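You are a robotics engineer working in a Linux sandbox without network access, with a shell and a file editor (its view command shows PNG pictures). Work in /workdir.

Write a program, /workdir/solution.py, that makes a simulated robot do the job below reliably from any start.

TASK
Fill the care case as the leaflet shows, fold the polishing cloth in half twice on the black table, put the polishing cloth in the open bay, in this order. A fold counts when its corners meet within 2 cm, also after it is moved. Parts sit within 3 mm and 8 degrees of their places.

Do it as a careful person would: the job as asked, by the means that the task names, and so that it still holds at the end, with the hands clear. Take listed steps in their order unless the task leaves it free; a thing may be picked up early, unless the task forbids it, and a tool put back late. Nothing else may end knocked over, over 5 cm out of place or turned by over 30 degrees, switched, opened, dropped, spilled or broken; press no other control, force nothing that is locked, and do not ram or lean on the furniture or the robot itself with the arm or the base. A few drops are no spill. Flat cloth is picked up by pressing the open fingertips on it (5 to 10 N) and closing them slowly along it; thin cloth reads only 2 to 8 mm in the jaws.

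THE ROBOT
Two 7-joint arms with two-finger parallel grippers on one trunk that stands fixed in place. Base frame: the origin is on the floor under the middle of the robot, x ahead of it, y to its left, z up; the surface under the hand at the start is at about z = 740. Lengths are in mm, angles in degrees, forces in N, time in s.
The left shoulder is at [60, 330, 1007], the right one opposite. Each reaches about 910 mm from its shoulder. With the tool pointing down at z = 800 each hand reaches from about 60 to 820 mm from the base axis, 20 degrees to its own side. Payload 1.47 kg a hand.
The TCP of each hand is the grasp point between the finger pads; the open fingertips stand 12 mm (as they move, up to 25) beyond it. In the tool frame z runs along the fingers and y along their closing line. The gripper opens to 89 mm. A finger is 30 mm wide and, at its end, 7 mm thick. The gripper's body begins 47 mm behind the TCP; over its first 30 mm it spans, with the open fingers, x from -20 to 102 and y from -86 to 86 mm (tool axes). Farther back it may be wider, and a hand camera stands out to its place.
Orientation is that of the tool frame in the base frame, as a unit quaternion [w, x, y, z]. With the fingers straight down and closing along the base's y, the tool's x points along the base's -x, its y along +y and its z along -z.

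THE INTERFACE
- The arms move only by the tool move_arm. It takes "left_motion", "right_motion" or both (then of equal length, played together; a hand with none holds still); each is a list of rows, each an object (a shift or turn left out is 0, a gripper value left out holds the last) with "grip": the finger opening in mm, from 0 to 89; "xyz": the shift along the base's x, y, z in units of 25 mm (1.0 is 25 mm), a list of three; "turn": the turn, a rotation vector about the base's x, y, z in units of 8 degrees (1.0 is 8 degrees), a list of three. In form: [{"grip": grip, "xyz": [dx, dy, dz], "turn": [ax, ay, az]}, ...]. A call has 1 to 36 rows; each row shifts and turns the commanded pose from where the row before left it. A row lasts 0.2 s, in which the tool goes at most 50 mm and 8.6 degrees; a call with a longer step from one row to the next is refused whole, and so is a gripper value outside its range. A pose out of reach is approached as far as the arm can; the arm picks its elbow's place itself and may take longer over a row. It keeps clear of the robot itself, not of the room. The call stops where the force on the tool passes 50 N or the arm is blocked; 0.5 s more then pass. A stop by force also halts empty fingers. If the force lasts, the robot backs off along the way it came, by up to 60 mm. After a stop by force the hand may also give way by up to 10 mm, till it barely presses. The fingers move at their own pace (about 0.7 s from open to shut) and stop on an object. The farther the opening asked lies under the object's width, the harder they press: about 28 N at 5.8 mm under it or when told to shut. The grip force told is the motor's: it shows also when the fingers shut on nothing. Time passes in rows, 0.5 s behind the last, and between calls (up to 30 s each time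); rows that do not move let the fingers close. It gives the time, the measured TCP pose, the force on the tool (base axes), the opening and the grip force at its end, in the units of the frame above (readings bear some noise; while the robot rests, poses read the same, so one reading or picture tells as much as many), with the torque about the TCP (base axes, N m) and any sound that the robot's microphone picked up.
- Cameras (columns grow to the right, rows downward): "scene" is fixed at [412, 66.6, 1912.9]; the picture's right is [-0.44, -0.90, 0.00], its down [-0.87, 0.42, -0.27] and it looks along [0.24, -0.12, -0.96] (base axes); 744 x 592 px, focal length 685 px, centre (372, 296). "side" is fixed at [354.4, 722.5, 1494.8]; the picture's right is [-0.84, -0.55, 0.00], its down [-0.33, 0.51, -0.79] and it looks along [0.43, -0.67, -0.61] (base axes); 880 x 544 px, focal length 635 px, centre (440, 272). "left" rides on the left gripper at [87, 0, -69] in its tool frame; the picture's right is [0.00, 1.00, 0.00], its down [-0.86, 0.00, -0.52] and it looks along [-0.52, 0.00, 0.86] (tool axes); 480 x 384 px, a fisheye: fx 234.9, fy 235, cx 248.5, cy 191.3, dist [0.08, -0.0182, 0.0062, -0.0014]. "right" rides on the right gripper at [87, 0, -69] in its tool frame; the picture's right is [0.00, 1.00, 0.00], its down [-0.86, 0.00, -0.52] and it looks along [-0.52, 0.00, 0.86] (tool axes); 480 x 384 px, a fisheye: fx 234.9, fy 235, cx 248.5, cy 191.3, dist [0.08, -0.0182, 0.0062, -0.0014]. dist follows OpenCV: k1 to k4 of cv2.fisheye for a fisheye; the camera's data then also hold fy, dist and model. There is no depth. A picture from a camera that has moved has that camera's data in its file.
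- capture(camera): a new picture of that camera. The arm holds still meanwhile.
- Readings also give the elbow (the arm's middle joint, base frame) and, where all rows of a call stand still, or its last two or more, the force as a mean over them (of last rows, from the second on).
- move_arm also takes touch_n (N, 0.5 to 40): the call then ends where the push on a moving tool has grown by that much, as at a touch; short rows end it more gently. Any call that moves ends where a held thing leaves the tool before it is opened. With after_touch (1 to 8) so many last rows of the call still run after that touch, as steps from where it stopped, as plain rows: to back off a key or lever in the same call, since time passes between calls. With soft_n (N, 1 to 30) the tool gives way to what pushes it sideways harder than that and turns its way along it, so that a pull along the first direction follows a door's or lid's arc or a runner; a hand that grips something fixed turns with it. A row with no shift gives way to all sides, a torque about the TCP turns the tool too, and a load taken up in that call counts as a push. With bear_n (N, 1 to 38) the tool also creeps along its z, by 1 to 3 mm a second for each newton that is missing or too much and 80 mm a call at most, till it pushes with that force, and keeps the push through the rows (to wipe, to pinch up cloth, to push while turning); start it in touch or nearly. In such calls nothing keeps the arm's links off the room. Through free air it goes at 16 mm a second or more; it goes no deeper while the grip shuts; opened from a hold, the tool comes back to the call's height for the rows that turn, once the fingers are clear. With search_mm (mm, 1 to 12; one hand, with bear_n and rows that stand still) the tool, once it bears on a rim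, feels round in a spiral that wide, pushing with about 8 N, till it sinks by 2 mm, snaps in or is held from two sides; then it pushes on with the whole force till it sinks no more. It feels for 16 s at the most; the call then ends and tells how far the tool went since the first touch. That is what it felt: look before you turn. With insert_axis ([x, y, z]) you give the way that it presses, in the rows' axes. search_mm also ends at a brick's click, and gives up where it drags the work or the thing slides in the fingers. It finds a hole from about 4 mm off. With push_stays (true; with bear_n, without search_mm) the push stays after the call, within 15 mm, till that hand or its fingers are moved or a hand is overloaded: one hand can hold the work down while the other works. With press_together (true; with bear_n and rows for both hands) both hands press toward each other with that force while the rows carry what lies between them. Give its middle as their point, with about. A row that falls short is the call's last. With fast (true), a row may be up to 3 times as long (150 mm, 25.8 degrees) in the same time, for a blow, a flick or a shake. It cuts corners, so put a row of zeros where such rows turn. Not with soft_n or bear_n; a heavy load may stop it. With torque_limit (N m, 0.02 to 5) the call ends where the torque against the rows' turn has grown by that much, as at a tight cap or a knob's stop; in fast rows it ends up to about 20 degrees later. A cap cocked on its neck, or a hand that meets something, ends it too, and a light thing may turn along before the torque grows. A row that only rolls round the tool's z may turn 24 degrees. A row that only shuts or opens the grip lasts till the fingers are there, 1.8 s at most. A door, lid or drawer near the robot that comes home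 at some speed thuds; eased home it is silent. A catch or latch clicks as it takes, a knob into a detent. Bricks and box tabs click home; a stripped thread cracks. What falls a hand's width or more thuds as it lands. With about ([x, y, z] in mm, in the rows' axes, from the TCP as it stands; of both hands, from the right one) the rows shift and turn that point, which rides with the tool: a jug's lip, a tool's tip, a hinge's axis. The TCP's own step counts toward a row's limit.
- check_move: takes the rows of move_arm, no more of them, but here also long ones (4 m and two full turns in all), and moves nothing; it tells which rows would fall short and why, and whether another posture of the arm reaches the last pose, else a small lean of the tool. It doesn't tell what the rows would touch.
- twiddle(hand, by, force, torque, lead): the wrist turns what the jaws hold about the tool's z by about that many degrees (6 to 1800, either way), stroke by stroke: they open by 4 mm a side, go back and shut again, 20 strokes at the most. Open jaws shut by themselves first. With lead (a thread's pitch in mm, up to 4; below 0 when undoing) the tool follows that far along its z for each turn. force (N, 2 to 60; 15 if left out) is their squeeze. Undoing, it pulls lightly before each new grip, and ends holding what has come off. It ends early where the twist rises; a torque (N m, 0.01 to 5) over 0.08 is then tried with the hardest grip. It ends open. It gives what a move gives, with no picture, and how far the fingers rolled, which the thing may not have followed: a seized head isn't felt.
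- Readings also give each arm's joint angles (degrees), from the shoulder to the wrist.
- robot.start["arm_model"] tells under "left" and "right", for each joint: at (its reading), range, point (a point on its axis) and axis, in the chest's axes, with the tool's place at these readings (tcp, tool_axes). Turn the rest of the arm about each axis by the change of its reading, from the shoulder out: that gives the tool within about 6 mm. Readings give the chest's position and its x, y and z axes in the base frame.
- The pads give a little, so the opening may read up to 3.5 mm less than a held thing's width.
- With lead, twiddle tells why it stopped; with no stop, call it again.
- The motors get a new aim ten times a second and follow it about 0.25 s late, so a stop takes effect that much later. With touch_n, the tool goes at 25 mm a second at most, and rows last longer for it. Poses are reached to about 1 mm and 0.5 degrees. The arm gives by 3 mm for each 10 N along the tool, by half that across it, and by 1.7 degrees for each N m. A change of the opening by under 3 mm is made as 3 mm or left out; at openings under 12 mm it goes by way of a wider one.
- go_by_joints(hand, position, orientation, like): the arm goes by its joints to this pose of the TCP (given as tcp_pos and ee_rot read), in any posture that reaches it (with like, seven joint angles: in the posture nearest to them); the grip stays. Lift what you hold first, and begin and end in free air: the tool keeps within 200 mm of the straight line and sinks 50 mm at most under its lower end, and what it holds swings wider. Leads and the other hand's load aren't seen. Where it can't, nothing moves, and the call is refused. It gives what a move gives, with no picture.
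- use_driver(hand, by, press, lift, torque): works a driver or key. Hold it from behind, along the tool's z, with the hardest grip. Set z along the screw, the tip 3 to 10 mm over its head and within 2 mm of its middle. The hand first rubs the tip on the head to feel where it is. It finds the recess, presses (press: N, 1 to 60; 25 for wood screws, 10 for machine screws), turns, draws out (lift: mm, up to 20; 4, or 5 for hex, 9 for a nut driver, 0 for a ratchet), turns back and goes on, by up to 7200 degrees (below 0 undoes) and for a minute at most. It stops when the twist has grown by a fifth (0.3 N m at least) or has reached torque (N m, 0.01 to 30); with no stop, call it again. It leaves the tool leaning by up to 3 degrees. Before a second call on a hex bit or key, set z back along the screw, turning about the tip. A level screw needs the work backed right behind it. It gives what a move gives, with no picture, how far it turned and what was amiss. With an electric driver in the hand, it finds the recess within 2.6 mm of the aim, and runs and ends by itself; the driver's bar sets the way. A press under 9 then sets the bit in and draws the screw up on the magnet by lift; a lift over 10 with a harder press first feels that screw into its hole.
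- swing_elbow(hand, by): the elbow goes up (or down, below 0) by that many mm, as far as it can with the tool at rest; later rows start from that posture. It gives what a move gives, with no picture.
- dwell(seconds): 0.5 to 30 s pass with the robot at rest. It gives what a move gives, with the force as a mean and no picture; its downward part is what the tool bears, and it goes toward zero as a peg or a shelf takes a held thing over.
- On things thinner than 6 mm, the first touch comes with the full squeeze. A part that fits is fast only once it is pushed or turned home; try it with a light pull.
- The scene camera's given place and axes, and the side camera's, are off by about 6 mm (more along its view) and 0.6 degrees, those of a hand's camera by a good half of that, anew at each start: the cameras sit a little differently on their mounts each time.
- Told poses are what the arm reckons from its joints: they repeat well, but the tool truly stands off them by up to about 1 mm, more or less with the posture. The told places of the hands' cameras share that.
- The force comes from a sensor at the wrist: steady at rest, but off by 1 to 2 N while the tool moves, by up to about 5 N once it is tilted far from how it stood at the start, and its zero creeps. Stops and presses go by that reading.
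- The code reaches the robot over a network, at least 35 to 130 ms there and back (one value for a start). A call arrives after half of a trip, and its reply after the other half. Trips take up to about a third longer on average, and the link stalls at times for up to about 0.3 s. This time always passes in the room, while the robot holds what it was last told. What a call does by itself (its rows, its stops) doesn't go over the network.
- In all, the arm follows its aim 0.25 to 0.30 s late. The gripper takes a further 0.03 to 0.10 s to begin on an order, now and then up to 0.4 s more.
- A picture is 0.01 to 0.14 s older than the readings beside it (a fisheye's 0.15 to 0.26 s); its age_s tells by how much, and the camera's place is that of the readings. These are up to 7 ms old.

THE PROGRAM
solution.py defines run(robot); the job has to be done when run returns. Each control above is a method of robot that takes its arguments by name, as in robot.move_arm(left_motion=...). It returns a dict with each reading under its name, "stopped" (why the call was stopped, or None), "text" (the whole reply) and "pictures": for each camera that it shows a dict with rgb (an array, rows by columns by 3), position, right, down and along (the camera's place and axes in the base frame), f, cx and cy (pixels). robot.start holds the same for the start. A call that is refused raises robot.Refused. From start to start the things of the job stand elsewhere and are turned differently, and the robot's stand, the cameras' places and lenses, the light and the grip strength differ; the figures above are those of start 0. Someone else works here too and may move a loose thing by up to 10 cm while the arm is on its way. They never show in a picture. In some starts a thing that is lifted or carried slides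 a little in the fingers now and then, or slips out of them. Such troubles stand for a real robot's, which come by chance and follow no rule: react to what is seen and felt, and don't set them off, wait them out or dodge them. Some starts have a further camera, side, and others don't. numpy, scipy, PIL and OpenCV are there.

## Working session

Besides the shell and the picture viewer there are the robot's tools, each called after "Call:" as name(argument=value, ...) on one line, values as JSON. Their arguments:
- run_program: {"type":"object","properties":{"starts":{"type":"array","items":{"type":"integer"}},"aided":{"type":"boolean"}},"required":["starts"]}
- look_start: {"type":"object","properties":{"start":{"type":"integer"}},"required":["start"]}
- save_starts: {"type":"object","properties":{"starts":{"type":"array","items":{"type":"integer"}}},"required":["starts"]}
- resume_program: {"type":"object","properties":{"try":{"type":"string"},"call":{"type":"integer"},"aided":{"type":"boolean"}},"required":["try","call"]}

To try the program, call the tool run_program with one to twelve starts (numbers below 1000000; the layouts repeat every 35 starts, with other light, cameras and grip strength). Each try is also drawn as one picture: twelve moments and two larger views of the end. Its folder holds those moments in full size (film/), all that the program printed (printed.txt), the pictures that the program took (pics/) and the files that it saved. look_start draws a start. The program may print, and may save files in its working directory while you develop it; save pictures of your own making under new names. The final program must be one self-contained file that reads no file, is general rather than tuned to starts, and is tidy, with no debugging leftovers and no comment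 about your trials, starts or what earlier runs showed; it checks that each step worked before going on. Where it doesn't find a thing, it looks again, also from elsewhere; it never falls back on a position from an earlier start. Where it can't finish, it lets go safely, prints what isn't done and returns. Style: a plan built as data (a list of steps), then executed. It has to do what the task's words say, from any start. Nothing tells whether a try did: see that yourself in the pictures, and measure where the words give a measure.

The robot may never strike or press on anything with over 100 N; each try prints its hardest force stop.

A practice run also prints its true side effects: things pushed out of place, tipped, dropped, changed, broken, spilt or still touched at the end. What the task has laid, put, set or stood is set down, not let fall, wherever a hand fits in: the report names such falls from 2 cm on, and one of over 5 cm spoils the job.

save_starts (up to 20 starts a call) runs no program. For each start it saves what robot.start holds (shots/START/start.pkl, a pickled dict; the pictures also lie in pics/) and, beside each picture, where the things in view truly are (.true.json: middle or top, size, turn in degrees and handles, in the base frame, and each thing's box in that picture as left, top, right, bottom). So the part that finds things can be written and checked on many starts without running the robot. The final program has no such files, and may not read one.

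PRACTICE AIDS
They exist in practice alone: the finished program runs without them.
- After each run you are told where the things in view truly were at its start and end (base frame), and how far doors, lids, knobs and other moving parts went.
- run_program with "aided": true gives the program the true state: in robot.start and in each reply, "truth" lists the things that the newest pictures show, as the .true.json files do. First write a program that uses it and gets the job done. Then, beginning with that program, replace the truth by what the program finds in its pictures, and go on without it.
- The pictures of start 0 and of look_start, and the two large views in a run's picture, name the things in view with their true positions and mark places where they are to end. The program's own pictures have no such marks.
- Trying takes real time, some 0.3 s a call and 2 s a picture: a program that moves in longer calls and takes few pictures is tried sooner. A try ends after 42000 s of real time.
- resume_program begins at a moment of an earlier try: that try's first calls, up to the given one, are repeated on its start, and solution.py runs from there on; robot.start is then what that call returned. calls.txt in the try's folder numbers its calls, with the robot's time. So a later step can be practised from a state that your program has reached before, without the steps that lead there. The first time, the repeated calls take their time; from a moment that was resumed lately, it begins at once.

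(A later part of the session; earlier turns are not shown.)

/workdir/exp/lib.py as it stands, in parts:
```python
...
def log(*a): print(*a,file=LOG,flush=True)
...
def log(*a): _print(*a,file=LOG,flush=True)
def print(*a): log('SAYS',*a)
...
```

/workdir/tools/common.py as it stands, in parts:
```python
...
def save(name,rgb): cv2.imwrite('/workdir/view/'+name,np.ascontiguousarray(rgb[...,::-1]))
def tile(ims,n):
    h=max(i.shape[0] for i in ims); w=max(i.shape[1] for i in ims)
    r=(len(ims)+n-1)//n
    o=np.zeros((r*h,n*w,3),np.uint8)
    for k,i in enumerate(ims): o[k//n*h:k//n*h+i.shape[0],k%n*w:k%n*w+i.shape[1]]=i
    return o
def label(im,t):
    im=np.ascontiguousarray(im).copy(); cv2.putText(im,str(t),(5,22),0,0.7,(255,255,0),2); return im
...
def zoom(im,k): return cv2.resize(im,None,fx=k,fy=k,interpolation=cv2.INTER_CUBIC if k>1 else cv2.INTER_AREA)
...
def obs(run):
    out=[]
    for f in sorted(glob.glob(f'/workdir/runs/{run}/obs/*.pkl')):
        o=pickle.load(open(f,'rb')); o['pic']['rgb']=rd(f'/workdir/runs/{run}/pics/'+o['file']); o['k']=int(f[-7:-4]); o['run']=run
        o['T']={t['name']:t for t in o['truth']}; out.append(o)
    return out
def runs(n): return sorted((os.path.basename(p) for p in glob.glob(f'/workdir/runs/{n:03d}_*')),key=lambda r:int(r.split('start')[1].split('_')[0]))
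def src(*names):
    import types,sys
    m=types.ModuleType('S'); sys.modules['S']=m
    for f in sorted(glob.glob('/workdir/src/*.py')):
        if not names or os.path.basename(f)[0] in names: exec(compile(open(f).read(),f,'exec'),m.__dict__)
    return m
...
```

Call:
run_program(starts=[1,4,5,7,6,8,12,20,13,16,17,0], aided=true)

```text
start 1: the program ran to its end; ended at 72 s after 40 calls; force stops 0; side effects: care brush is still touched; picture: runs/020_start1/film.png
truly, at the start (base frame, mm): care case middle [668.0, -293.0, 760.0], turned 107.0 degrees; groove wash bottle middle [569.0, 278.0, 789.0], turned 128.0 degrees; stylus drops vial middle [530.0, 510.0, 770.0], turned -6.0 degrees; bubble level middle [627.0, 426.0, 756.0], turned 90.0 degrees; singles adapter middle [445.0, 291.0, 759.0], turned -22.0 degrees; tip putty pot middle [752.0, 194.0, 760.0], turned 25.0 degrees; groove brush middle [443.0, 471.0, 759.0], turned -10.0 degrees; polishing cloth middle [600.0, 55.0, 756.0], its own corners [[579.0, 166.0, 741.0], [599.0, 69.0, 741.0], [704.0, -52.0, 741.0], [492.0, 5.0, 741.0]], 30% lying open; black table top [750.0, -20.0, 740.0], turned -90.0 degrees; open bay top [727.0, -275.0, 748.0], turned 107.0 degrees
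truly, at the end (base frame, mm): care case middle [668.0, -293.0, 760.0], turned 107.0 degrees; groove wash bottle middle [426.0, 580.0, 789.0], turned 128.0 degrees; stylus drops vial middle [517.0, 486.0, 751.0], turned -29.0 degrees; bubble level middle [528.0, 577.0, 756.0], turned -124.0 degrees; singles adapter middle [635.0, 578.0, 759.0], turned -19.0 degrees; tip putty pot middle [638.0, 498.0, 760.0], turned 23.0 degrees; groove brush middle [443.0, 471.0, 759.0], turned -10.0 degrees; polishing cloth middle [600.0, 55.0, 756.0], its own corners [[579.0, 166.0, 741.0], [599.0, 69.0, 741.0], [704.0, -52.0, 741.0], [492.0, 5.0, 741.0]], 30% lying open; black table top [750.0, -20.0, 740.0], turned -90.0 degrees; open bay top [727.0, -275.0, 748.0], turned 107.0 degrees
ERROR

start 4: the program ran to its end; ended at 615 s after 264 calls; force stops 0; side effects: none; picture: runs/020_start4/film.png
truly, at the start (base frame, mm): care case middle [553.0, -411.0, 760.0], turned 54.0 degrees; groove wash bottle middle [396.0, 152.0, 789.0], turned 54.0 degrees; stylus drops vial middle [419.0, 318.0, 770.0], turned -127.0 degrees; bubble level middle [356.0, -14.0, 756.0], turned 114.0 degrees; singles adapter middle [640.0, 108.0, 759.0], turned -142.0 degrees; tip putty pot middle [377.0, 381.0, 760.0], turned 174.0 degrees; groove brush middle [574.0, 203.0, 759.0], turned -36.0 degrees; polishing cloth middle [500.0, 5.0, 756.0], its own corners [[479.0, 116.0, 741.0], [499.0, 19.0, 741.0], [604.0, -102.0, 741.0], [392.0, -45.0, 741.0]], 30% lying open; black table top [650.0, -70.0, 740.0], turned -90.0 degrees; open bay top [603.0, -447.0, 748.0], turned 54.0 degrees
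truly, at the end (base frame, mm): care case middle [553.0, -411.0, 760.0], turned 54.0 degrees; groove wash bottle middle [325.0, 530.0, 789.0], turned 52.0 degrees; stylus drops vial middle [398.0, 533.0, 770.0], turned -126.0 degrees; bubble level middle [466.0, 530.0, 756.0], turned 115.0 degrees; singles adapter middle [535.0, 530.0, 759.0], turned -143.0 degrees; tip putty pot middle [325.0, 450.0, 760.0], turned 176.0 degrees; groove brush middle [395.0, 450.0, 759.0], turned -36.0 degrees; polishing cloth middle [569.0, 21.0, 752.0], its own corners [[565.0, -94.0, 743.0], [603.0, -125.0, 743.0], [535.0, 89.0, 741.0], [612.0, 66.0, 741.0]], 23% lying open; black table top [650.0, -70.0, 740.0], turned -90.0 degrees; open bay top [603.0, -447.0, 748.0], turned 54.0 degrees

start 5: the program ran to its end; ended at 615 s after 270 calls; force stops 0; side effects: none; picture: runs/020_start5/film.png
truly, at the start (base frame, mm): care case middle [571.0, -311.0, 760.0], turned 137.0 degrees; groove wash bottle middle [638.0, 171.0, 789.0], turned 99.0 degrees; stylus drops vial middle [344.0, 491.0, 770.0], turned -151.0 degrees; bubble level middle [444.0, 398.0, 756.0], turned 68.0 degrees; singles adapter middle [664.0, 494.0, 759.0], turned 24.0 degrees; tip putty pot middle [346.0, 214.0, 760.0], turned 104.0 degrees; groove brush middle [396.0, 131.0, 759.0], turned 177.0 degrees; polishing cloth middle [463.0, 67.0, 757.0], its own corners [[458.0, 170.0, 741.0], [449.0, 70.0, 741.0], [534.0, -6.0, 746.0], [389.0, 94.0, 741.0]], 25% lying open; black table top [650.0, 30.0, 740.0], turned -90.0 degrees; open bay top [612.0, -267.0, 748.0], turned 137.0 degrees
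truly, at the end (base frame, mm): care case middle [571.0, -311.0, 760.0], turned 137.0 degrees; groove wash bottle middle [326.0, 631.0, 789.0], turned 100.0 degrees; stylus drops vial middle [395.0, 631.0, 770.0], turned -159.0 degrees; bubble level middle [464.0, 631.0, 756.0], turned 67.0 degrees; singles adapter middle [534.0, 632.0, 759.0], turned 26.0 degrees; tip putty pot middle [325.0, 551.0, 760.0], turned 103.0 degrees; groove brush middle [394.0, 551.0, 759.0], turned 178.0 degrees; polishing cloth middle [620.0, -268.0, 758.0], its own corners [[715.0, -279.0, 749.0], [723.0, -239.0, 749.0], [711.0, -270.0, 754.0], [712.0, -293.0, 750.0]], 26% lying open; black table top [650.0, 30.0, 740.0], turned -90.0 degrees; open bay top [612.0, -267.0, 748.0], turned 137.0 degrees

start 7: the program ran to its end; ended at 627 s after 283 calls; force stops 0; side effects: none; picture: runs/020_start7/film.png
truly, at the start (base frame, mm): care case middle [704.0, -376.0, 760.0], turned -173.0 degrees; groove wash bottle middle [792.0, 260.0, 789.0], turned 153.0 degrees; stylus drops vial middle [583.0, 297.0, 770.0], turned 147.0 degrees; bubble level middle [549.0, 495.0, 756.0], turned 134.0 degrees; singles adapter middle [622.0, 372.0, 759.0], turned 136.0 degrees; tip putty pot middle [736.0, 412.0, 760.0], turned 29.0 degrees; groove brush middle [518.0, 378.0, 759.0], turned 147.0 degrees; polishing cloth middle [613.0, 9.0, 762.0], its own corners [[561.0, 111.0, 741.0], [623.0, 16.0, 741.0], [703.0, -14.0, 754.0], [546.0, -1.0, 741.0]], 20% lying open; black table top [750.0, -20.0, 740.0], turned -90.0 degrees; open bay top [697.0, -316.0, 748.0], turned -173.0 degrees
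truly, at the end (base frame, mm): care case middle [704.0, -376.0, 760.0], turned -173.0 degrees; groove wash bottle middle [428.0, 579.0, 789.0], turned 153.0 degrees; stylus drops vial middle [495.0, 579.0, 770.0], turned 144.0 degrees; bubble level middle [549.0, 495.0, 756.0], turned 134.0 degrees; singles adapter middle [564.0, 580.0, 759.0], turned 136.0 degrees; tip putty pot middle [635.0, 579.0, 760.0], turned 29.0 degrees; groove brush middle [425.0, 500.0, 759.0], turned 146.0 degrees; polishing cloth middle [605.0, 27.0, 742.0], its own corners [[720.0, 184.0, 741.0], [461.0, 180.0, 741.0], [462.0, -132.0, 746.0], [752.0, -126.0, 748.0]], 95% lying open; black table top [750.0, -20.0, 740.0], turned -90.0 degrees; open bay top [697.0, -316.0, 748.0], turned -173.0 degrees

start 6: the program ran to its end; ended at 531 s after 213 calls; force stops 0; side effects: none; picture: runs/020_start6/film.png
truly, at the start (base frame, mm): care case middle [561.0, -441.0, 760.0], turned -163.0 degrees; groove wash bottle middle [439.0, 283.0, 789.0], turned -110.0 degrees; stylus drops vial middle [728.0, 19.0, 770.0], turned 132.0 degrees; bubble level middle [391.0, 193.0, 756.0], turned 0.0 degrees; singles adapter middle [631.0, 353.0, 759.0], turned -158.0 degrees; tip putty pot middle [408.0, 89.0, 760.0], turned -75.0 degrees; groove brush middle [641.0, 201.0, 759.0], turned -72.0 degrees; polishing cloth middle [547.0, -52.0, 757.0], its own corners [[515.0, 60.0, 741.0], [537.0, -28.0, 741.0], [657.0, -147.0, 741.0], [467.0, -79.0, 741.0]], 26% lying open; black table top [700.0, -70.0, 740.0], turned -90.0 degrees; open bay top [543.0, -383.0, 748.0], turned -163.0 degrees
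truly, at the end (base frame, mm): care case middle [561.0, -441.0, 760.0], turned -163.0 degrees; groove wash bottle middle [375.0, 530.0, 789.0], turned -109.0 degrees; stylus drops vial middle [448.0, 530.0, 770.0], turned 133.0 degrees; bubble level middle [516.0, 531.0, 756.0], turned 1.0 degrees; singles adapter middle [585.0, 532.0, 759.0], turned -158.0 degrees; tip putty pot middle [375.0, 451.0, 760.0], turned -74.0 degrees; groove brush middle [445.0, 450.0, 759.0], turned -72.0 degrees; polishing cloth middle [533.0, 165.0, 749.0], its own corners [[472.0, -16.0, 754.0], [543.0, 117.0, 750.0], [547.0, 382.0, 741.0], [568.0, 130.0, 744.0]], 44% lying open; black table top [700.0, -70.0, 740.0], turned -90.0 degrees; open bay top [543.0, -383.0, 748.0], turned -163.0 degrees

start 8: the program ran to its end; ended at 553 s after 225 calls; force stops 0; side effects: none; picture: runs/020_start8/film.png
truly, at the start (base frame, mm): care case middle [673.0, -273.0, 760.0], turned 19.0 degrees; groove wash bottle middle [614.0, 468.0, 789.0], turned -74.0 degrees; stylus drops vial middle [480.0, 73.0, 770.0], turned -110.0 degrees; bubble level middle [759.0, 297.0, 756.0], turned 19.0 degrees; singles adapter middle [530.0, 228.0, 759.0], turned 104.0 degrees; tip putty pot middle [607.0, 357.0, 760.0], turned 91.0 degrees; groove brush middle [472.0, 507.0, 759.0], turned 51.0 degrees; polishing cloth middle [617.0, 133.0, 759.0], its own corners [[592.0, 246.0, 741.0], [604.0, 152.0, 741.0], [721.0, 57.0, 741.0], [527.0, 112.0, 741.0]], 26% lying open; black table top [750.0, 80.0, 740.0], turned -90.0 degrees; open bay top [693.0, -331.0, 748.0], turned 19.0 degrees
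truly, at the end (base frame, mm): care case middle [673.0, -273.0, 760.0], turned 19.0 degrees; groove wash bottle middle [424.0, 680.0, 789.0], turned -74.0 degrees; stylus drops vial middle [495.0, 679.0, 770.0], turned -110.0 degrees; bubble level middle [498.0, 601.0, 756.0], turned 13.0 degrees; singles adapter middle [565.0, 680.0, 759.0], turned 105.0 degrees; tip putty pot middle [635.0, 681.0, 760.0], turned 91.0 degrees; groove brush middle [424.0, 601.0, 759.0], turned 50.0 degrees; polishing cloth middle [591.0, 171.0, 742.0], its own corners [[722.0, -1.0, 741.0], [432.0, 35.0, 741.0], [461.0, 342.0, 745.0], [735.0, 301.0, 741.0]], 98% lying open; black table top [750.0, 80.0, 740.0], turned -90.0 degrees; open bay top [693.0, -331.0, 748.0], turned 19.0 degrees

start 12: the program ran to its end; ended at 586 s after 243 calls; force stops 0; side effects: none; picture: runs/020_start12/film.png
truly, at the start (base frame, mm): care case middle [628.0, -441.0, 760.0], turned 173.0 degrees; groove wash bottle middle [704.0, 136.0, 789.0], turned 90.0 degrees; stylus drops vial middle [565.0, 202.0, 770.0], turned 65.0 degrees; bubble level middle [726.0, 457.0, 756.0], turned 146.0 degrees; singles adapter middle [480.0, 273.0, 759.0], turned 66.0 degrees; tip putty pot middle [397.0, 137.0, 760.0], turned 139.0 degrees; groove brush middle [573.0, 363.0, 759.0], turned 10.0 degrees; polishing cloth middle [557.0, -46.0, 763.0], its own corners [[556.0, 94.0, 747.0], [566.0, -40.0, 741.0], [619.0, -78.0, 745.0], [497.0, -26.0, 742.0]], 22% lying open; black table top [700.0, -70.0, 740.0], turned -90.0 degrees; open bay top [635.0, -380.0, 748.0], turned 173.0 degrees
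truly, at the end (base frame, mm): care case middle [628.0, -441.0, 760.0], turned 173.0 degrees; groove wash bottle middle [375.0, 530.0, 789.0], turned 85.0 degrees; stylus drops vial middle [445.0, 530.0, 770.0], turned 65.0 degrees; bubble level middle [726.0, 457.0, 756.0], turned 146.0 degrees; singles adapter middle [515.0, 529.0, 759.0], turned 68.0 degrees; tip putty pot middle [584.0, 530.0, 760.0], turned 139.0 degrees; groove brush middle [375.0, 450.0, 759.0], turned 10.0 degrees; polishing cloth middle [526.0, -4.0, 744.0], its own corners [[693.0, 34.0, 741.0], [688.0, 39.0, 741.0], [377.0, 81.0, 747.0], [384.0, 80.0, 743.0]], 48% lying open; black table top [700.0, -70.0, 740.0], turned -90.0 degrees; open bay top [635.0, -380.0, 748.0], turned 173.0 degrees

start 20: the program ran to its end; ended at 643 s after 268 calls; force stops 0; side effects: none; picture: runs/020_start20/film.png
truly, at the start (base frame, mm): care case middle [650.0, -338.0, 760.0], turned -173.0 degrees; groove wash bottle middle [592.0, -18.0, 789.0], turned 163.0 degrees; stylus drops vial middle [431.0, 368.0, 770.0], turned -36.0 degrees; bubble level middle [527.0, 204.0, 756.0], turned 123.0 degrees; singles adapter middle [721.0, 350.0, 759.0], turned -40.0 degrees; tip putty pot middle [377.0, 149.0, 760.0], turned -67.0 degrees; groove brush middle [675.0, 214.0, 759.0], turned 168.0 degrees; polishing cloth middle [497.0, -10.0, 759.0], its own corners [[472.0, 114.0, 741.0], [488.0, 13.0, 741.0], [593.0, -124.0, 741.0], [415.0, -30.0, 741.0]], 26% lying open; black table top [650.0, -70.0, 740.0], turned -90.0 degrees; open bay top [643.0, -277.0, 748.0], turned -173.0 degrees
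truly, at the end (base frame, mm): care case middle [650.0, -338.0, 760.0], turned -173.0 degrees; groove wash bottle middle [326.0, 531.0, 789.0], turned 161.0 degrees; stylus drops vial middle [395.0, 530.0, 770.0], turned -35.0 degrees; bubble level middle [465.0, 530.0, 756.0], turned 124.0 degrees; singles adapter middle [534.0, 530.0, 759.0], turned -39.0 degrees; tip putty pot middle [465.0, 450.0, 760.0], turned -66.0 degrees; groove brush middle [325.0, 451.0, 759.0], turned 167.0 degrees; polishing cloth middle [662.0, -277.0, 760.0], its own corners [[713.0, -206.0, 764.0], [697.0, -207.0, 775.0], [729.0, -208.0, 749.0], [710.0, -211.0, 752.0]], 19% lying open; black table top [650.0, -70.0, 740.0], turned -90.0 degrees; open bay top [643.0, -277.0, 748.0], turned -173.0 degrees

start 13: the program ran to its end; ended at 577 s after 230 calls; force stops 0; side effects: none; picture: runs/020_start13/film.png
truly, at the start (base frame, mm): care case middle [631.0, -365.0, 760.0], turned -139.0 degrees; groove wash bottle middle [671.0, 424.0, 789.0], turned 23.0 degrees; stylus drops vial middle [658.0, 188.0, 770.0], turned -42.0 degrees; bubble level middle [502.0, 407.0, 756.0], turned -62.0 degrees; singles adapter middle [397.0, 112.0, 759.0], turned -97.0 degrees; tip putty pot middle [599.0, 399.0, 760.0], turned 77.0 degrees; groove brush middle [428.0, 499.0, 759.0], turned -85.0 degrees; polishing cloth middle [602.0, 91.0, 757.0], its own corners [[580.0, 206.0, 741.0], [590.0, 96.0, 741.0], [710.0, 2.0, 741.0], [507.0, 62.0, 741.0]], 28% lying open; black table top [700.0, 30.0, 740.0], turned -90.0 degrees; open bay top [591.0, -318.0, 748.0], turned -139.0 degrees
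truly, at the end (base frame, mm): care case middle [631.0, -365.0, 760.0], turned -139.0 degrees; groove wash bottle middle [375.0, 631.0, 789.0], turned 21.0 degrees; stylus drops vial middle [445.0, 631.0, 770.0], turned -44.0 degrees; bubble level middle [506.0, 525.0, 756.0], turned -77.0 degrees; singles adapter middle [515.0, 629.0, 759.0], turned -95.0 degrees; tip putty pot middle [586.0, 629.0, 760.0], turned 77.0 degrees; groove brush middle [428.0, 499.0, 759.0], turned -85.0 degrees; polishing cloth middle [502.0, 72.0, 742.0], its own corners [[644.0, 232.0, 741.0], [351.0, 223.0, 741.0], [360.0, -92.0, 743.0], [644.0, -67.0, 741.0]], 99% lying open; black table top [700.0, 30.0, 740.0], turned -90.0 degrees; open bay top [591.0, -318.0, 748.0], turned -139.0 degrees

start 16: the program ran to its end; ended at 631 s after 262 calls; force stops 0; side effects: none; picture: runs/020_start16/film.png
truly, at the start (base frame, mm): care case middle [647.0, -325.0, 760.0], turned -101.0 degrees; groove wash bottle middle [655.0, 257.0, 789.0], turned -107.0 degrees; stylus drops vial middle [661.0, 151.0, 770.0], turned -95.0 degrees; bubble level middle [507.0, 268.0, 756.0], turned -156.0 degrees; singles adapter middle [457.0, 410.0, 759.0], turned 103.0 degrees; tip putty pot middle [584.0, 304.0, 760.0], turned 41.0 degrees; groove brush middle [424.0, 294.0, 759.0], turned -100.0 degrees; polishing cloth middle [547.0, 35.0, 759.0], its own corners [[520.0, 149.0, 741.0], [543.0, 56.0, 741.0], [651.0, -69.0, 741.0], [453.0, 19.0, 741.0]], 29% lying open; black table top [700.0, -20.0, 740.0], turned -90.0 degrees; open bay top [587.0, -314.0, 748.0], turned -101.0 degrees; care kit leaflet middle [841.0, 114.0, 873.0], turned -93.0 degrees
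truly, at the end (base frame, mm): care case middle [647.0, -325.0, 760.0], turned -101.0 degrees; groove wash bottle middle [375.0, 581.0, 789.0], turned -108.0 degrees; stylus drops vial middle [446.0, 581.0, 770.0], turned -95.0 degrees; bubble level middle [514.0, 580.0, 756.0], turned -155.0 degrees; singles adapter middle [585.0, 582.0, 759.0], turned 103.0 degrees; tip putty pot middle [375.0, 501.0, 760.0], turned 41.0 degrees; groove brush middle [445.0, 499.0, 759.0], turned -100.0 degrees; polishing cloth middle [528.0, 37.0, 742.0], its own corners [[381.0, -121.0, 741.0], [668.0, -120.0, 748.0], [669.0, 192.0, 742.0], [396.0, 183.0, 760.0]], 96% lying open; black table top [700.0, -20.0, 740.0], turned -90.0 degrees; open bay top [587.0, -314.0, 748.0], turned -101.0 degrees; care kit leaflet middle [841.0, 114.0, 873.0], turned -93.0 degrees

start 17: the program ran to its end; ended at 526 s after 208 calls; force stops 0; side effects: none; picture: runs/020_start17/film.png
truly, at the start (base frame, mm): care case middle [609.0, -255.0, 760.0], turned -159.0 degrees; groove wash bottle middle [514.0, 216.0, 789.0], turned -42.0 degrees; stylus drops vial middle [452.0, 485.0, 770.0], turned -79.0 degrees; bubble level middle [828.0, 479.0, 756.0], turned -54.0 degrees; singles adapter middle [711.0, 575.0, 759.0], turned -159.0 degrees; tip putty pot middle [712.0, 376.0, 760.0], turned -46.0 degrees; groove brush middle [517.0, 434.0, 759.0], turned -180.0 degrees; polishing cloth middle [560.0, 131.0, 761.0], its own corners [[516.0, 269.0, 743.0], [556.0, 142.0, 741.0], [657.0, 45.0, 741.0], [505.0, 138.0, 761.0]], 28% lying open; black table top [750.0, 80.0, 740.0], turned -90.0 degrees; open bay top [587.0, -198.0, 748.0], turned -159.0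 degrees
truly, at the end (base frame, mm): care case middle [609.0, -255.0, 760.0], turned -159.0 degrees; groove wash bottle middle [426.0, 681.0, 789.0], turned -43.0 degrees; stylus drops vial middle [495.0, 680.0, 770.0], turned -79.0 degrees; bubble level middle [572.0, 682.0, 756.0], turned -54.0 degrees; singles adapter middle [711.0, 575.0, 759.0], turned -159.0 degrees; tip putty pot middle [635.0, 680.0, 760.0], turned -48.0 degrees; groove brush middle [425.0, 601.0, 759.0], turned -180.0 degrees; polishing cloth middle [564.0, 402.0, 753.0], its own corners [[647.0, 286.0, 753.0], [594.0, 440.0, 759.0], [576.0, 280.0, 742.0], [601.0, 520.0, 742.0]], 30% lying open; black table top [750.0, 80.0, 740.0], turned -90.0 degrees; open bay top [587.0, -198.0, 748.0], turned -159.0 degrees

start 0: the program ran to its end; ended at 523 s after 211 calls; force stops 0; side effects: none; picture: runs/020_start0/film.png
truly, at the start (base frame, mm): care case middle [758.0, -396.0, 760.0], turned 158.0 degrees; groove wash bottle middle [469.0, 211.0, 789.0], turned 116.0 degrees; stylus drops vial middle [594.0, 289.0, 770.0], turned -48.0 degrees; bubble level middle [817.0, 415.0, 756.0], turned 175.0 degrees; singles adapter middle [726.0, 257.0, 759.0], turned -72.0 degrees; tip putty pot middle [594.0, 40.0, 760.0], turned -169.0 degrees; groove brush middle [570.0, 207.0, 759.0], turned 5.0 degrees; polishing cloth middle [684.0, 67.0, 761.0], its own corners [[615.0, 151.0, 741.0], [677.0, 60.0, 741.0], [824.0, 16.0, 746.0], [610.0, 63.0, 743.0]], 24% lying open; black table top [800.0, -70.0, 740.0], turned -90.0 degrees; open bay top [781.0, -339.0, 748.0], turned 158.0 degrees
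truly, at the end (base frame, mm): care case middle [758.0, -396.0, 760.0], turned 158.0 degrees; groove wash bottle middle [475.0, 529.0, 789.0], turned 115.0 degrees; stylus drops vial middle [545.0, 528.0, 770.0], turned -47.0 degrees; bubble level middle [817.0, 415.0, 756.0], turned 175.0 degrees; singles adapter middle [614.0, 528.0, 759.0], turned -72.0 degrees; tip putty pot middle [685.0, 529.0, 760.0], turned -170.0 degrees; groove brush middle [476.0, 449.0, 759.0], turned 5.0 degrees; polishing cloth middle [560.0, 37.0, 751.0], its own corners [[550.0, -97.0, 753.0], [489.0, -93.0, 742.0], [533.0, 196.0, 751.0], [663.0, 134.0, 763.0]], 42% lying open; black table top [800.0, -70.0, 740.0], turned -90.0 degrees; open bay top [781.0, -339.0, 748.0], turned 158.0 degrees
```

```bash
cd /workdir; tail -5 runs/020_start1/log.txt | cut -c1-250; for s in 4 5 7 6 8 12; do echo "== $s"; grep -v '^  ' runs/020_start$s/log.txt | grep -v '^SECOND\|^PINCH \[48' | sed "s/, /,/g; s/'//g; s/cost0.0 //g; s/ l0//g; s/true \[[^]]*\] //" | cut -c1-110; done
```

```text
  File "solution.py", line 2299, in clear_parts
    q=replace(g,pos=at(free[0],g.pos[2]+2))
                       ~~~~^^^
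IndexError: list index out of range

== 4
VAR {aided: 0,g1: 1,g2: 86,press: 0,lean: 22,stow: scoop,sl: 22}
MIDDLE [475,20] 295.0 [602,-447] 54
SEEN [15,264,124,271] 0.29 open 0.3 top 792.0 t101 r278
CHOSE [l:c2/44 way1 y38>90] c3/1
HANG 192 [2.4,3.2]
SEEN [231,258,218,217] 0.58 open 0.59 top 781.0 t169 r743
CHOSE [l:c1/43 way1 y94>90,r:c0/44 way1 y-101>-90] None
HANG 260 [2.4,2.4]
SEEN [300,290,302,293] 0.96 open 1.0 top 749.0 t212 r1072
SMOOTH 1.0
SEEN [310,294,311,290] 1.0 open 1.0 top 746.0 t232 r1147
SMOOTH -1.0
SEEN [310,294,312,289] 1.0 open 1.0 top 746.0 t234 r1153
SMOOTH 1.0
SEEN [313,293,310,289] 1.0 open 1.0 top 746.0 t254 r1232
FLAT after 5 open 1.0 top 746.0 t254 r1232
PINCH [44.0,10.0] [2.4,2.4]
SEEN [156,293,156,296] 0.5 open 0.52 top 749.0 t288 r1451
HALVED True open 0.52 top 749.0 t288 r1451
PAIRS top-bottom [(-131,[4,-2,2]),(167,[3,1,3])]
SEEN [292,155,293,155] 0.5 open 0.51 top 748.0 t314 r1565
TURNED True 4
PAIRS top-bottom [(69,[-1,3,3]),(90,[1,4,1])]
PINCH [86.0,11.0] [4.1,4.1]
SEEN [161,134,147,154] 0.26 open 0.27 top 758.0 t354 r1943
QUARTERED True open 0.27 top 758.0 t354 r1943
Q rel [[-6,8,2],[-3,0,-2],[16,-15,0],[-7,6,-2]] max 32
SCOOP (False,) 3.6
SEEN [155,167,159,145] 0.28 open 0.27 top 782.0 t395 r2271
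INBAY True open 0.27 top 782.0 t395 r2271
B rel [[21,4,1],[-24,9,-2],[-11,-17,4],[15,3,-2]] max 45
SEEN [161,170,163,149] 0.31 open 0.27 top 782.0 t397 r2278
SEEN [150,115,131,108] 0.19 open 0.19 top 777.0 t427 r2700
CHOSE [l:c1/64 way1 y62>90] c2/3
TRAIL
HANG 277 [9.7,2.8]
SEEN [177,279,41,297] 0.42 open 0.42 top 773.0 t512 r3520
CHOSE [l:c0/43 way1 y53>90,r:c3/78 way1 y-54>-90] None
HANG 188 [2.4,3.6]
SEEN [215,221,137,238] 0.4 open 0.41 top 787.0 t554 r3886
CHOSE [l:c3/90 way1 y12>90] None
TRAIL
HANG 246 [3.6,4.3]
SEEN [46,280,64,258] 0.22 open 0.23 top 778.0 t615 r4388
TIME
== 5
VAR {aided: 1,g1: 4+,g2: 86,press: 1,lean: 22,stow: scoop,sl: 40}
MIDDLE [475,120] 295.0 [611,-265] 137
SEEN [133,225,139,132] 0.24 open 0.25 top 796.0 t98 r252
CHOSE [l:c2/40 way1 y75>90] c3/1
TRAIL
HANG None [2.3,50.0]
TRAIL
SEEN [119,267,107,239] 0.29 open 0.3 top 791.0 t184 r933
CHOSE [l:c1/41 way-1 y-4>-90,r:c0/42 way-1 y-9>-90] None
TROUBLE open_out stopped in row 4 (right hand): the held thing left the tool; the commanded pose is now the me
SEEN [45,266,102,303] 0.29 open 0.31 top 793.0 t214 r1129
CHOSE [l:c1/41 way1 y80>-90] None
TRAIL
SEEN [37,360,115,284] 0.43 open 0.44 top 771.0 t255 r1403
CHOSE [l:c3/43 way1 y-50>90] None
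TRAIL
SEEN [94,305,140,332] 0.53 open 0.53 top 776.0 t297 r1656
CHOSE [l:c1/38 way1 y-64>90] None
TRAIL
HANG 284 [2.3,3.6]
SEEN [271,326,125,309] 0.69 open 0.69 top 768.0 t364 r2265
CHOSE [l:c0/41 way-1 y116>90,r:c3/44 way-1 y-66>-90] None
HANG 275 [2.3,2.7]
SEEN [256,304,272,299] 0.87 open 0.87 top 768.0 t402 r2588
SMOOTH -1.0
SEEN [277,306,288,303] 0.94 open 0.93 top 758.0 t421 r2696
SMOOTH 1.0
SEEN [289,312,289,307] 0.98 open 0.98 top 753.0 t440 r2812
SMOOTH -1.0
SEEN [293,313,289,310] 1.0 open 1.0 top 751.0 t460 r2935
FLAT after 9 open 1.0 top 751.0 t460 r2935
PINCH [79.6,10.0] [3.6,2.3]
SEEN [134,311,143,309] 0.47 open 0.5 top 760.0 t509 r3325
HALVED True open 0.5 top 760.0 t509 r3325
PAIRS top-bottom [(-32,[2,-4,3]),(280,[5,-4,10])]
SEEN [310,142,307,135] 0.47 open 0.48 top 762.0 t534 r3418
TURNED True 2
PAIRS top-bottom [(127,[3,6,11]),(145,[3,3,2])]
PINCH [86.0,11.0] [4.0,3.6]
SEEN [141,162,147,140] 0.26 open 0.27 top 763.0 t574 r3716
QUARTERED True open 0.27 top 763.0 t574 r3716
Q rel [[1,2,0],[-8,14,-3],[3,-4,4],[3,-12,0]] max 28
SCOOP (False,) 3.1
SEEN [150,184,124,132] 0.27 open 0.26 top 785.0 t613 r3953
INBAY False open 0.26 top 785.0 t613 r3953
B rel [[0,-9,-2],[8,31,-2],[-4,0,4],[-3,-23,0]] max 55
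SEEN [151,182,128,132] 0.28 open 0.26 top 785.0 t615 r3958
TIME
== 7
VAR {aided: 1,g1: 1,g2: 78,press: 1,lean: 22,stow: edge,sl: 35}
MIDDLE [575,38] 395.0 [698,-314] -173
SEEN [16,220,114,209] 0.2 open 0.2 top 803.0 t88 r220
CHOSE [l:c2/38 way1 y109>90 l3] c3/4
TRAIL
HANG 245 [9.7,3.6]
SEEN [229,223,96,335] 0.43 open 0.45 top 773.0 t162 r746
CHOSE [l:c3/42 way1 y64>90,r:c0/40 way1 y-62>-90] None
HANG 281 [2.3,2.7]
SEEN [277,307,276,313] 0.93 open 0.93 top 759.0 t202 r1051
SMOOTH 1.0
SEEN [277,310,290,310] 0.96 open 0.96 top 755.0 t223 r1123
SMOOTH -1.0
SEEN [288,305,291,314] 0.99 open 0.99 top 749.0 t243 r1202
SMOOTH 1.0
SEEN [293,311,292,312] 0.99 open 1.0 top 748.0 t263 r1293
FLAT after 5 open 1.0 top 748.0 t263 r1293
PINCH [44.0,10.0] [2.3,2.3]
SEEN [143,319,142,314] 0.5 open 0.52 top 750.0 t306 r1525
HALVED True open 0.52 top 750.0 t306 r1525
PAIRS top-bottom [(-126,[0,-6,1]),(197,[-2,10,0])]
SEEN [315,143,311,141] 0.49 open 0.51 top 751.0 t332 r1634
TURNED True 1
PAIRS top-bottom [(67,[10,0,2]),(74,[6,1,1])]
PINCH [78.0,11.0] [4.0,3.6]
SEEN [152,145,150,144] 0.25 open 0.27 top 764.0 t374 r2059
QUARTERED True open 0.27 top 764.0 t374 r2059
Q rel [[0,6,2],[-4,1,1],[14,-9,-3],[-10,1,0]] max 27
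SLID rel [[-1,6,3],[-3,1,1],[15,-8,-3],[-10,1,0]] max 27
SCOOP (True,) 3.1
SEEN [177,145,148,153] 0.28 open 0.27 top 775.0 t428 r2445
INBAY True open 0.27 top 775.0 t428 r2445
B rel [[-4,3,2],[-2,-2,0],[18,-2,-2],[-12,0,0]] max 30
SEEN [186,148,153,152] 0.3 open 0.27 top 775.0 t430 r2452
SEEN [93,154,119,210] 0.27 open 0.28 top 792.0 t457 r2803
CHOSE [l:c1/42 way1 y51>90] None
TRAIL
HANG 289 [2.7,3.1]
SEEN [79,293,255,348] 0.51 open 0.52 top 767.0 t528 r3475
CHOSE [l:c0/40 way1 y113>90,r:c3/38 way1 y-55>-90] None
HANG 282 [10.1,3.1]
SEEN [246,316,284,307] 0.91 open 0.91 top 763.0 t566 r3716
SMOOTH 1.0
SEEN [251,314,287,305] 0.91 open 0.9 top 760.0 t587 r3794
SMOOTH -1.0
SEEN [262,311,291,313] 0.95 open 0.95 top 762.0 t607 r3865
SMOOTH 1.0
SEEN [271,312,291,311] 0.96 open 0.95 top 755.0 t627 r3930
TIME
== 6
VAR {aided: 0,g1: 4,g2: 78,press: 1,lean: 22,stow: ridge,sl: 0}
MIDDLE [525,20] 345.0 [543,-384] -162
SEEN [49,230,120,259] 0.26 open 0.26 top 794.0 t102 r260
CHOSE [l:c2/41 cost0.5 way1 y-41>0 l9] c3/1
TRAIL
HANG 240 [2.4,4.4]
SEEN [35,364,81,380] 0.41 open 0.42 top 768.0 t179 r878
CHOSE [l:c1/42 way-1 y-15>-90] c0/1
TRAIL
HANG None [2.7,50.0]
TRAIL
SEEN [193,288,98,336] 0.59 open 0.58 top 770.0 t265 r1584
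CHOSE [l:c2/28 way1 y51>90,r:c3/41 way1 y45>90] None
HANG 266 [2.4,2.4]
SEEN [227,302,293,286] 0.84 open 0.83 top 759.0 t306 r1928
CHOSE [l:c0/42 way1 y79>-90] None
TRAIL
SEEN [136,309,126,297] 0.44 open 0.45 top 772.0 t352 r2256
CHOSE [l:c2/41 way1 y-33>90] None
TRAIL
TROUBLE open_out stopped in row 12 (left hand): the held thing left the tool; the commanded pose is now the me
TROUBLE2 an arm fell short of its aim
SEEN [146,119,169,189] 0.25 open 0.27 top 805.0 t410 r2876
CHOSE [l:c3/58 way1 y88>-90] None
TRAIL
HANG 225 [4.1,2.7]
SEEN [168,284,163,254] 0.52 open 0.51 top 777.0 t483 r3660
CHOSE [l:c2/41 way1 y85>-90] None
TRAIL
SEEN [33,382,24,385] 0.43 open 0.44 top 766.0 t531 r3936
TIME
== 8
VAR {aided: 0,g1: 4+,g2: 86,press: 0,lean: 15,stow: edge,sl: 35}
MIDDLE [575,155] 395.0 [693,-330] 19
SEEN [161,231,125,143] 0.27 open 0.26 top 798.0 t113 r283
CHOSE [l:c2/43 way1 y54>90] c3/1
TRAIL
HANG None [2.5,49.9]
TRAIL
SEEN [43,357,90,398] 0.39 open 0.41 top 771.0 t203 r959
CHOSE [l:c0/43 way1 y-45>90] None
TRAIL
HANG 237 [2.5,6.5]
SEEN [25,411,40,385] 0.41 open 0.43 top 762.0 t272 r1538
CHOSE [l:c1/27 way1 y-1>90] c2/2
HANG 158 [3.1,2.8]
SEEN [43,332,43,334] 0.36 open 0.38 top 773.0 t333 r2180
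CHOSE [l:c2/43 way1 y-3>90] None
TRAIL
SEEN [27,373,41,383] 0.28 open 0.3 top 775.0 t378 r2581
CHOSE [l:c0/43 way1 y-57>90] None
TRAIL
SEEN [34,405,5,394] 0.42 open 0.44 top 765.0 t426 r3063
CHOSE [l:c2/49 way1 y-75>90] None
TRAIL
HANG 217 [2.8,2.8]
SEEN [194,296,264,253] 0.73 open 0.72 top 764.0 t489 r3599
CHOSE [l:c3/30 way1 y78>90,r:c0/42 way1 y-91>-90] None
HANG 277 [2.5,2.5]
SEEN [277,314,288,307] 0.98 open 0.98 top 750.0 t533 r3874
SMOOTH 1.0
SEEN [278,315,291,307] 0.99 open 0.98 top 750.0 t553 r3943
TIME
== 12
VAR {aided: 1,g1: 4,g2: 86,press: 1,lean: 28,stow: scoop,sl: 32}
MIDDLE [525,20] 345.0 [636,-380] 173
SEEN [9,208,132,239] 0.22 open 0.22 top 809.0 t92 r238
CHOSE [l:c0/45 way1 y-38>-90,r:c2/45 way1 y13>-90] None
HANG 286 [3.6,2.4]
SEEN [215,306,171,136] 0.36 open 0.37 top 785.0 t140 r616
CHOSE [l:c3/41 way1 y32>-90] c0/3
TRAIL
SEEN [49,302,201,333] 0.53 open 0.52 top 774.0 t193 r1012
CHOSE [l:c1/42 way1 y-59>90] None
TRAIL
SEEN [103,288,154,325] 0.5 open 0.5 top 778.0 t240 r1304
CHOSE [l:c3/23 way1 y-65>90] None
TRAIL
SEEN [37,310,116,320] 0.34 open 0.35 top 769.0 t288 r1608
CHOSE [l:c3/41 way-1 y104>90,r:c0/35 way-1 y-90>-90] None
HANG 302 [3.2,3.6]
SEEN [204,190,183,335] 0.49 open 0.49 top 766.0 t334 r2030
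CHOSE [l:c2/41 way1 y69>90,r:c0/40 way1 y-67>-90] None
HANG None [2.4,50.4]
TRAIL
HANG 223 [2.4,3.6]
SEEN [73,276,168,288] 0.42 open 0.42 top 770.0 t414 r2985
CHOSE [l:c2/40 way1 y-44>-90,r:c1/41 way1 y-49>-90] None
HANG 268 [2.8,2.4]
SEEN [244,297,288,307] 0.87 open 0.86 top 770.0 t452 r3292
SMOOTH 1.0
SEEN [279,302,287,308] 0.94 open 0.93 top 755.0 t472 r3376
SMOOTH -1.0
SEEN [286,305,293,313] 0.97 open 0.98 top 754.0 t494 r3456
SMOOTH 1.0
SEEN [289,315,291,311] 0.99 open 0.99 top 750.0 t515 r3548
FLAT after 10 open 0.99 top 750.0 t515 r3548
PINCH [72.7,10.0] [2.8,3.2]
SEEN [141,317,127,304] 0.47 open 0.49 top 760.0 t560 r3817
HALVED False open 0.49 top 760.0 t560 r3817
PAIRS top-bottom [(-141,[1,2,1]),(176,[1,7,3])]
SEEN [317,128,299,138] 0.47 open 0.48 top 762.0 t586 r3905
TURNED False -6
PAIRS top-bottom [(39,[-5,5,0]),(81,[-7,1,4])]
TIME
```

```bash
cd /workdir; cat > tools/brief.sh <<'EOF'
#!/bin/bash
# brief.sh RUN starts...
r=$1; shift
for s in "$@"; do echo; echo "== $s"; grep -v '^  ' /workdir/runs/${r}_start$s/log.txt | grep -v '^PINCH \[48\|^MIDDLE\|^TURNED\|^SMOOTH\|^VAR' | sed -E "s/, /,/g; s/'//g; s/cost0.0 //g; s/ l0//g; s/true \[[^]]*\] //; s/ y-?[0-9]+>-?[0-9]+//g; s/^SEEN .* open ([0-9.]+) .*/o\1/; s/ way1/+/g; s/ way-1/-/g; s/ None$//; s/^SECOND \[l:[^,]*\]/no2/; s/^SECOND \[l:[^,]*,/2nd[/; s/ t[0-9]+ r/ r/; s/top-bottom //" | cut -c1-80 | tr '\n' ';' ; done; echo
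EOF
chmod +x tools/brief.sh; tools/brief.sh 020 20 13 16 17 0; grep -h VAR runs/020_start{20,13,16,17,0}/log.txt
```

```text
== 20
o0.26;CHOSE [l:c2/42+] c3/1;no2;TRAIL;no2;o0.49;CHOSE [l:c0/42+];TRAIL;no2;o0.48;CHOSE [l:c2/44+];TRAIL;2nd[r:c1/22+];HANG 277 [2.8,3.1];o0.4;CHOSE [l:c0/40+];TRAIL;no2;o0.42;CHOSE [l:c2/43+];TRAIL;2nd[r:c1/27+];HANG 278 [2.4,10.8];o0.91;o0.94;o0.99;o1.0;FLAT after 8 open 1.0 top 756.0 r2943;PINCH [44.0,10.0] [2.4,2.4];o0.51;HALVED True open 0.51 top 758.0 r3231;PAIRS [(-80,[0,8,9]),(231,[9,8,5])];o0.51;PAIRS [(82,[-8,7,6]),(101,[-8,0,8])];PINCH [86.0,11.0] [5.6,3.8];o0.26;QUARTERED True open 0.26 top 764.0 r3711;Q rel [[8,2,2],[-9,6,13],[-2,0,-8],[3,-7,-8]] max 27;PINCH [86.0,12.0] [12.2];o0.19;INBAY True open 0.19 top 788.0 r4015;B rel [[1,2,4],[-15,1,15],[17,0,-11],[-2,-3,-8]] max 41;o0.19;TIME;
== 13
clear bubble level stopped in row 8 (left hand): the held thing left the tool; t;o0.28;CHOSE [l:c0/25+,r:c2/43+];HANG 281 [3.6,2.9];o0.37;CHOSE [l:c1/41-] c3/2;2nd[r:c2/20+];HANG 249 [3.2,2.9];o0.31;CHOSE [l:c3/40+];TRAIL;2nd[r:c1/28-];HANG 228 [2.3,7.2];o0.31;CHOSE [l:c1/46+];TRAIL;2nd[r:c0/23 cost0.5+ l15];HANG 190 [4.0,2.3];o0.65;CHOSE [l:c2/76-,r:c3/61-];HANG 155 [2.9,2.3];o0.75;CHOSE [l:c0/43+] c3/16;2nd[r:c3/24+];HANG 272 [2.3,2.0];o0.87;o0.91;o0.9;o0.91;CHOSE [l:c1/40-,r:c2/40-];HANG 283 [11.2,2.9];o0.97;o0.99;TIME;
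== 16
o0.29;CHOSE [l:c2/42+] c3/3;no2;TRAIL;no2;o0.49;CHOSE [l:c0/43+];TRAIL;no2;o0.46;CHOSE [l:c2/44+];TRAIL;2nd[r:c1/36-];HANG 190 [2.3,10.6];o0.46;CHOSE [l:c0/41+];TRAIL;no2;o0.44;CHOSE [l:c2/45+];TRAIL;2nd[r:c1/23+];HANG 286 [2.3,3.4];o0.81;CHOSE [l:c3/35-,r:c0/40- l9];HANG 271 [2.3,10.3];o0.91;o0.94;o0.99;o0.99;CHOSE [l:c2/40+,r:c1/38+];HANG 281 [2.3,9.5];o0.99;o0.98;o0.99;o0.99;CHOSE [l:c2/41+,r:c1/37+];HANG 283 [2.3,11.0];NOT FLAT;
== 17
o0.28;CHOSE [l:c0/39+,r:c2/42+];HANG None [3.2,50.4];TRAIL;2nd[r:c3/72- l12];HANG 226 [2.8,3.7];o0.32;CHOSE [l:c3/68+];TRAIL;no2;o0.33;CHOSE [l:c1/80+];TRAIL;2nd[r:c2/20+ l12];HANG 294 [3.2,3.7];o0.32;CHOSE [l:c0/43+];TRAIL;2nd[r:c3/45 cost0.6+ l18];HANG 251 [3.9,2.3];o0.74;CHOSE [l:c2/42+];TRAIL;no2;o0.32;CHOSE [l:c0/40+];TRAIL;no2;o0.41;CHOSE [l:c2/44+];TRAIL;no2;o0.34;CHOSE [l:c1/14+];TRAIL;no2;o0.3;TIME;
== 0
o0.24;CHOSE [l:c1/24-] c2/1;no2;TRAIL;2nd[r:c2/26+ l18];HANG 158 [4.1,2.0];o0.2;CHOSE [l:c3/28+];TRAIL;2nd[r:c2/23 cost0.5- l9];HANG 169 [4.4,4.8];o0.25;CHOSE [l:c0/41+];TRAIL;no2;o0.45;CHOSE [l:c2/43+];TRAIL;no2;o0.44;CHOSE [l:c0/39+];TRAIL;no2;o0.41;CHOSE [l:c2/43+];TRAIL;2nd[r:c1/46-];HANG 263 [1.7,2.4];o0.45;CHOSE [l:c3/34+,r:c0/43+];TROUBLE open_out stopped in row 4 (right hand): the held thing left the tool; th;o0.43;CHOSE [l:c2/45+];TRAIL;2nd[r:c0/23-];HANG 257 [3.1,3.7];o0.42;TIME;
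VAR {'aided': 1, 'g1': '1', 'g2': 86, 'press': 1, 'lean': 15, 'stow': 'ridge', 'sl': 0}
VAR {'aided': 0, 'g1': '4+', 'g2': 78, 'press': 0, 'lean': 28, 'stow': 'scoop', 'sl': 32}
VAR {'aided': 1, 'g1': '4+', 'g2': 86, 'press': 0, 'lean': 22, 'stow': 'ridge', 'sl': 0}
VAR {'aided': 0, 'g1': '4', 'g2': 86, 'press': 1, 'lean': 22, 'stow': 'scoop', 'sl': 40}
VAR {'aided': 1, 'g1': '4', 'g2': 86, 'press': 0, 'lean': 22, 'stow': 'edge', 'sl': 42}
```

```bash
cd /workdir/tools; cat > v4.py <<'EOF'
from common import *
import sys
S=src()
n=int(sys.argv[1]); ims=[]
for r in runs(n):
    for o in obs(r):
        if o['cam']=='left' and o['tag'] in ('halved','quartered','watch') and (len(sys.argv)<3 or r.split('start')[1] in sys.argv[2:]):
            im=o['pic']['rgb'][::-1,::-1][70:290,60:420]
            ims.append(label(((zoom(im,1.3)/255.)**.7*255).astype(np.uint8),f"{r.split('start')[1]}:{o['k']} {o['tag']}"))
print(len(ims)); save('a.png',tile(ims,4))
EOF
python v4.py 20
```

```text
19
```

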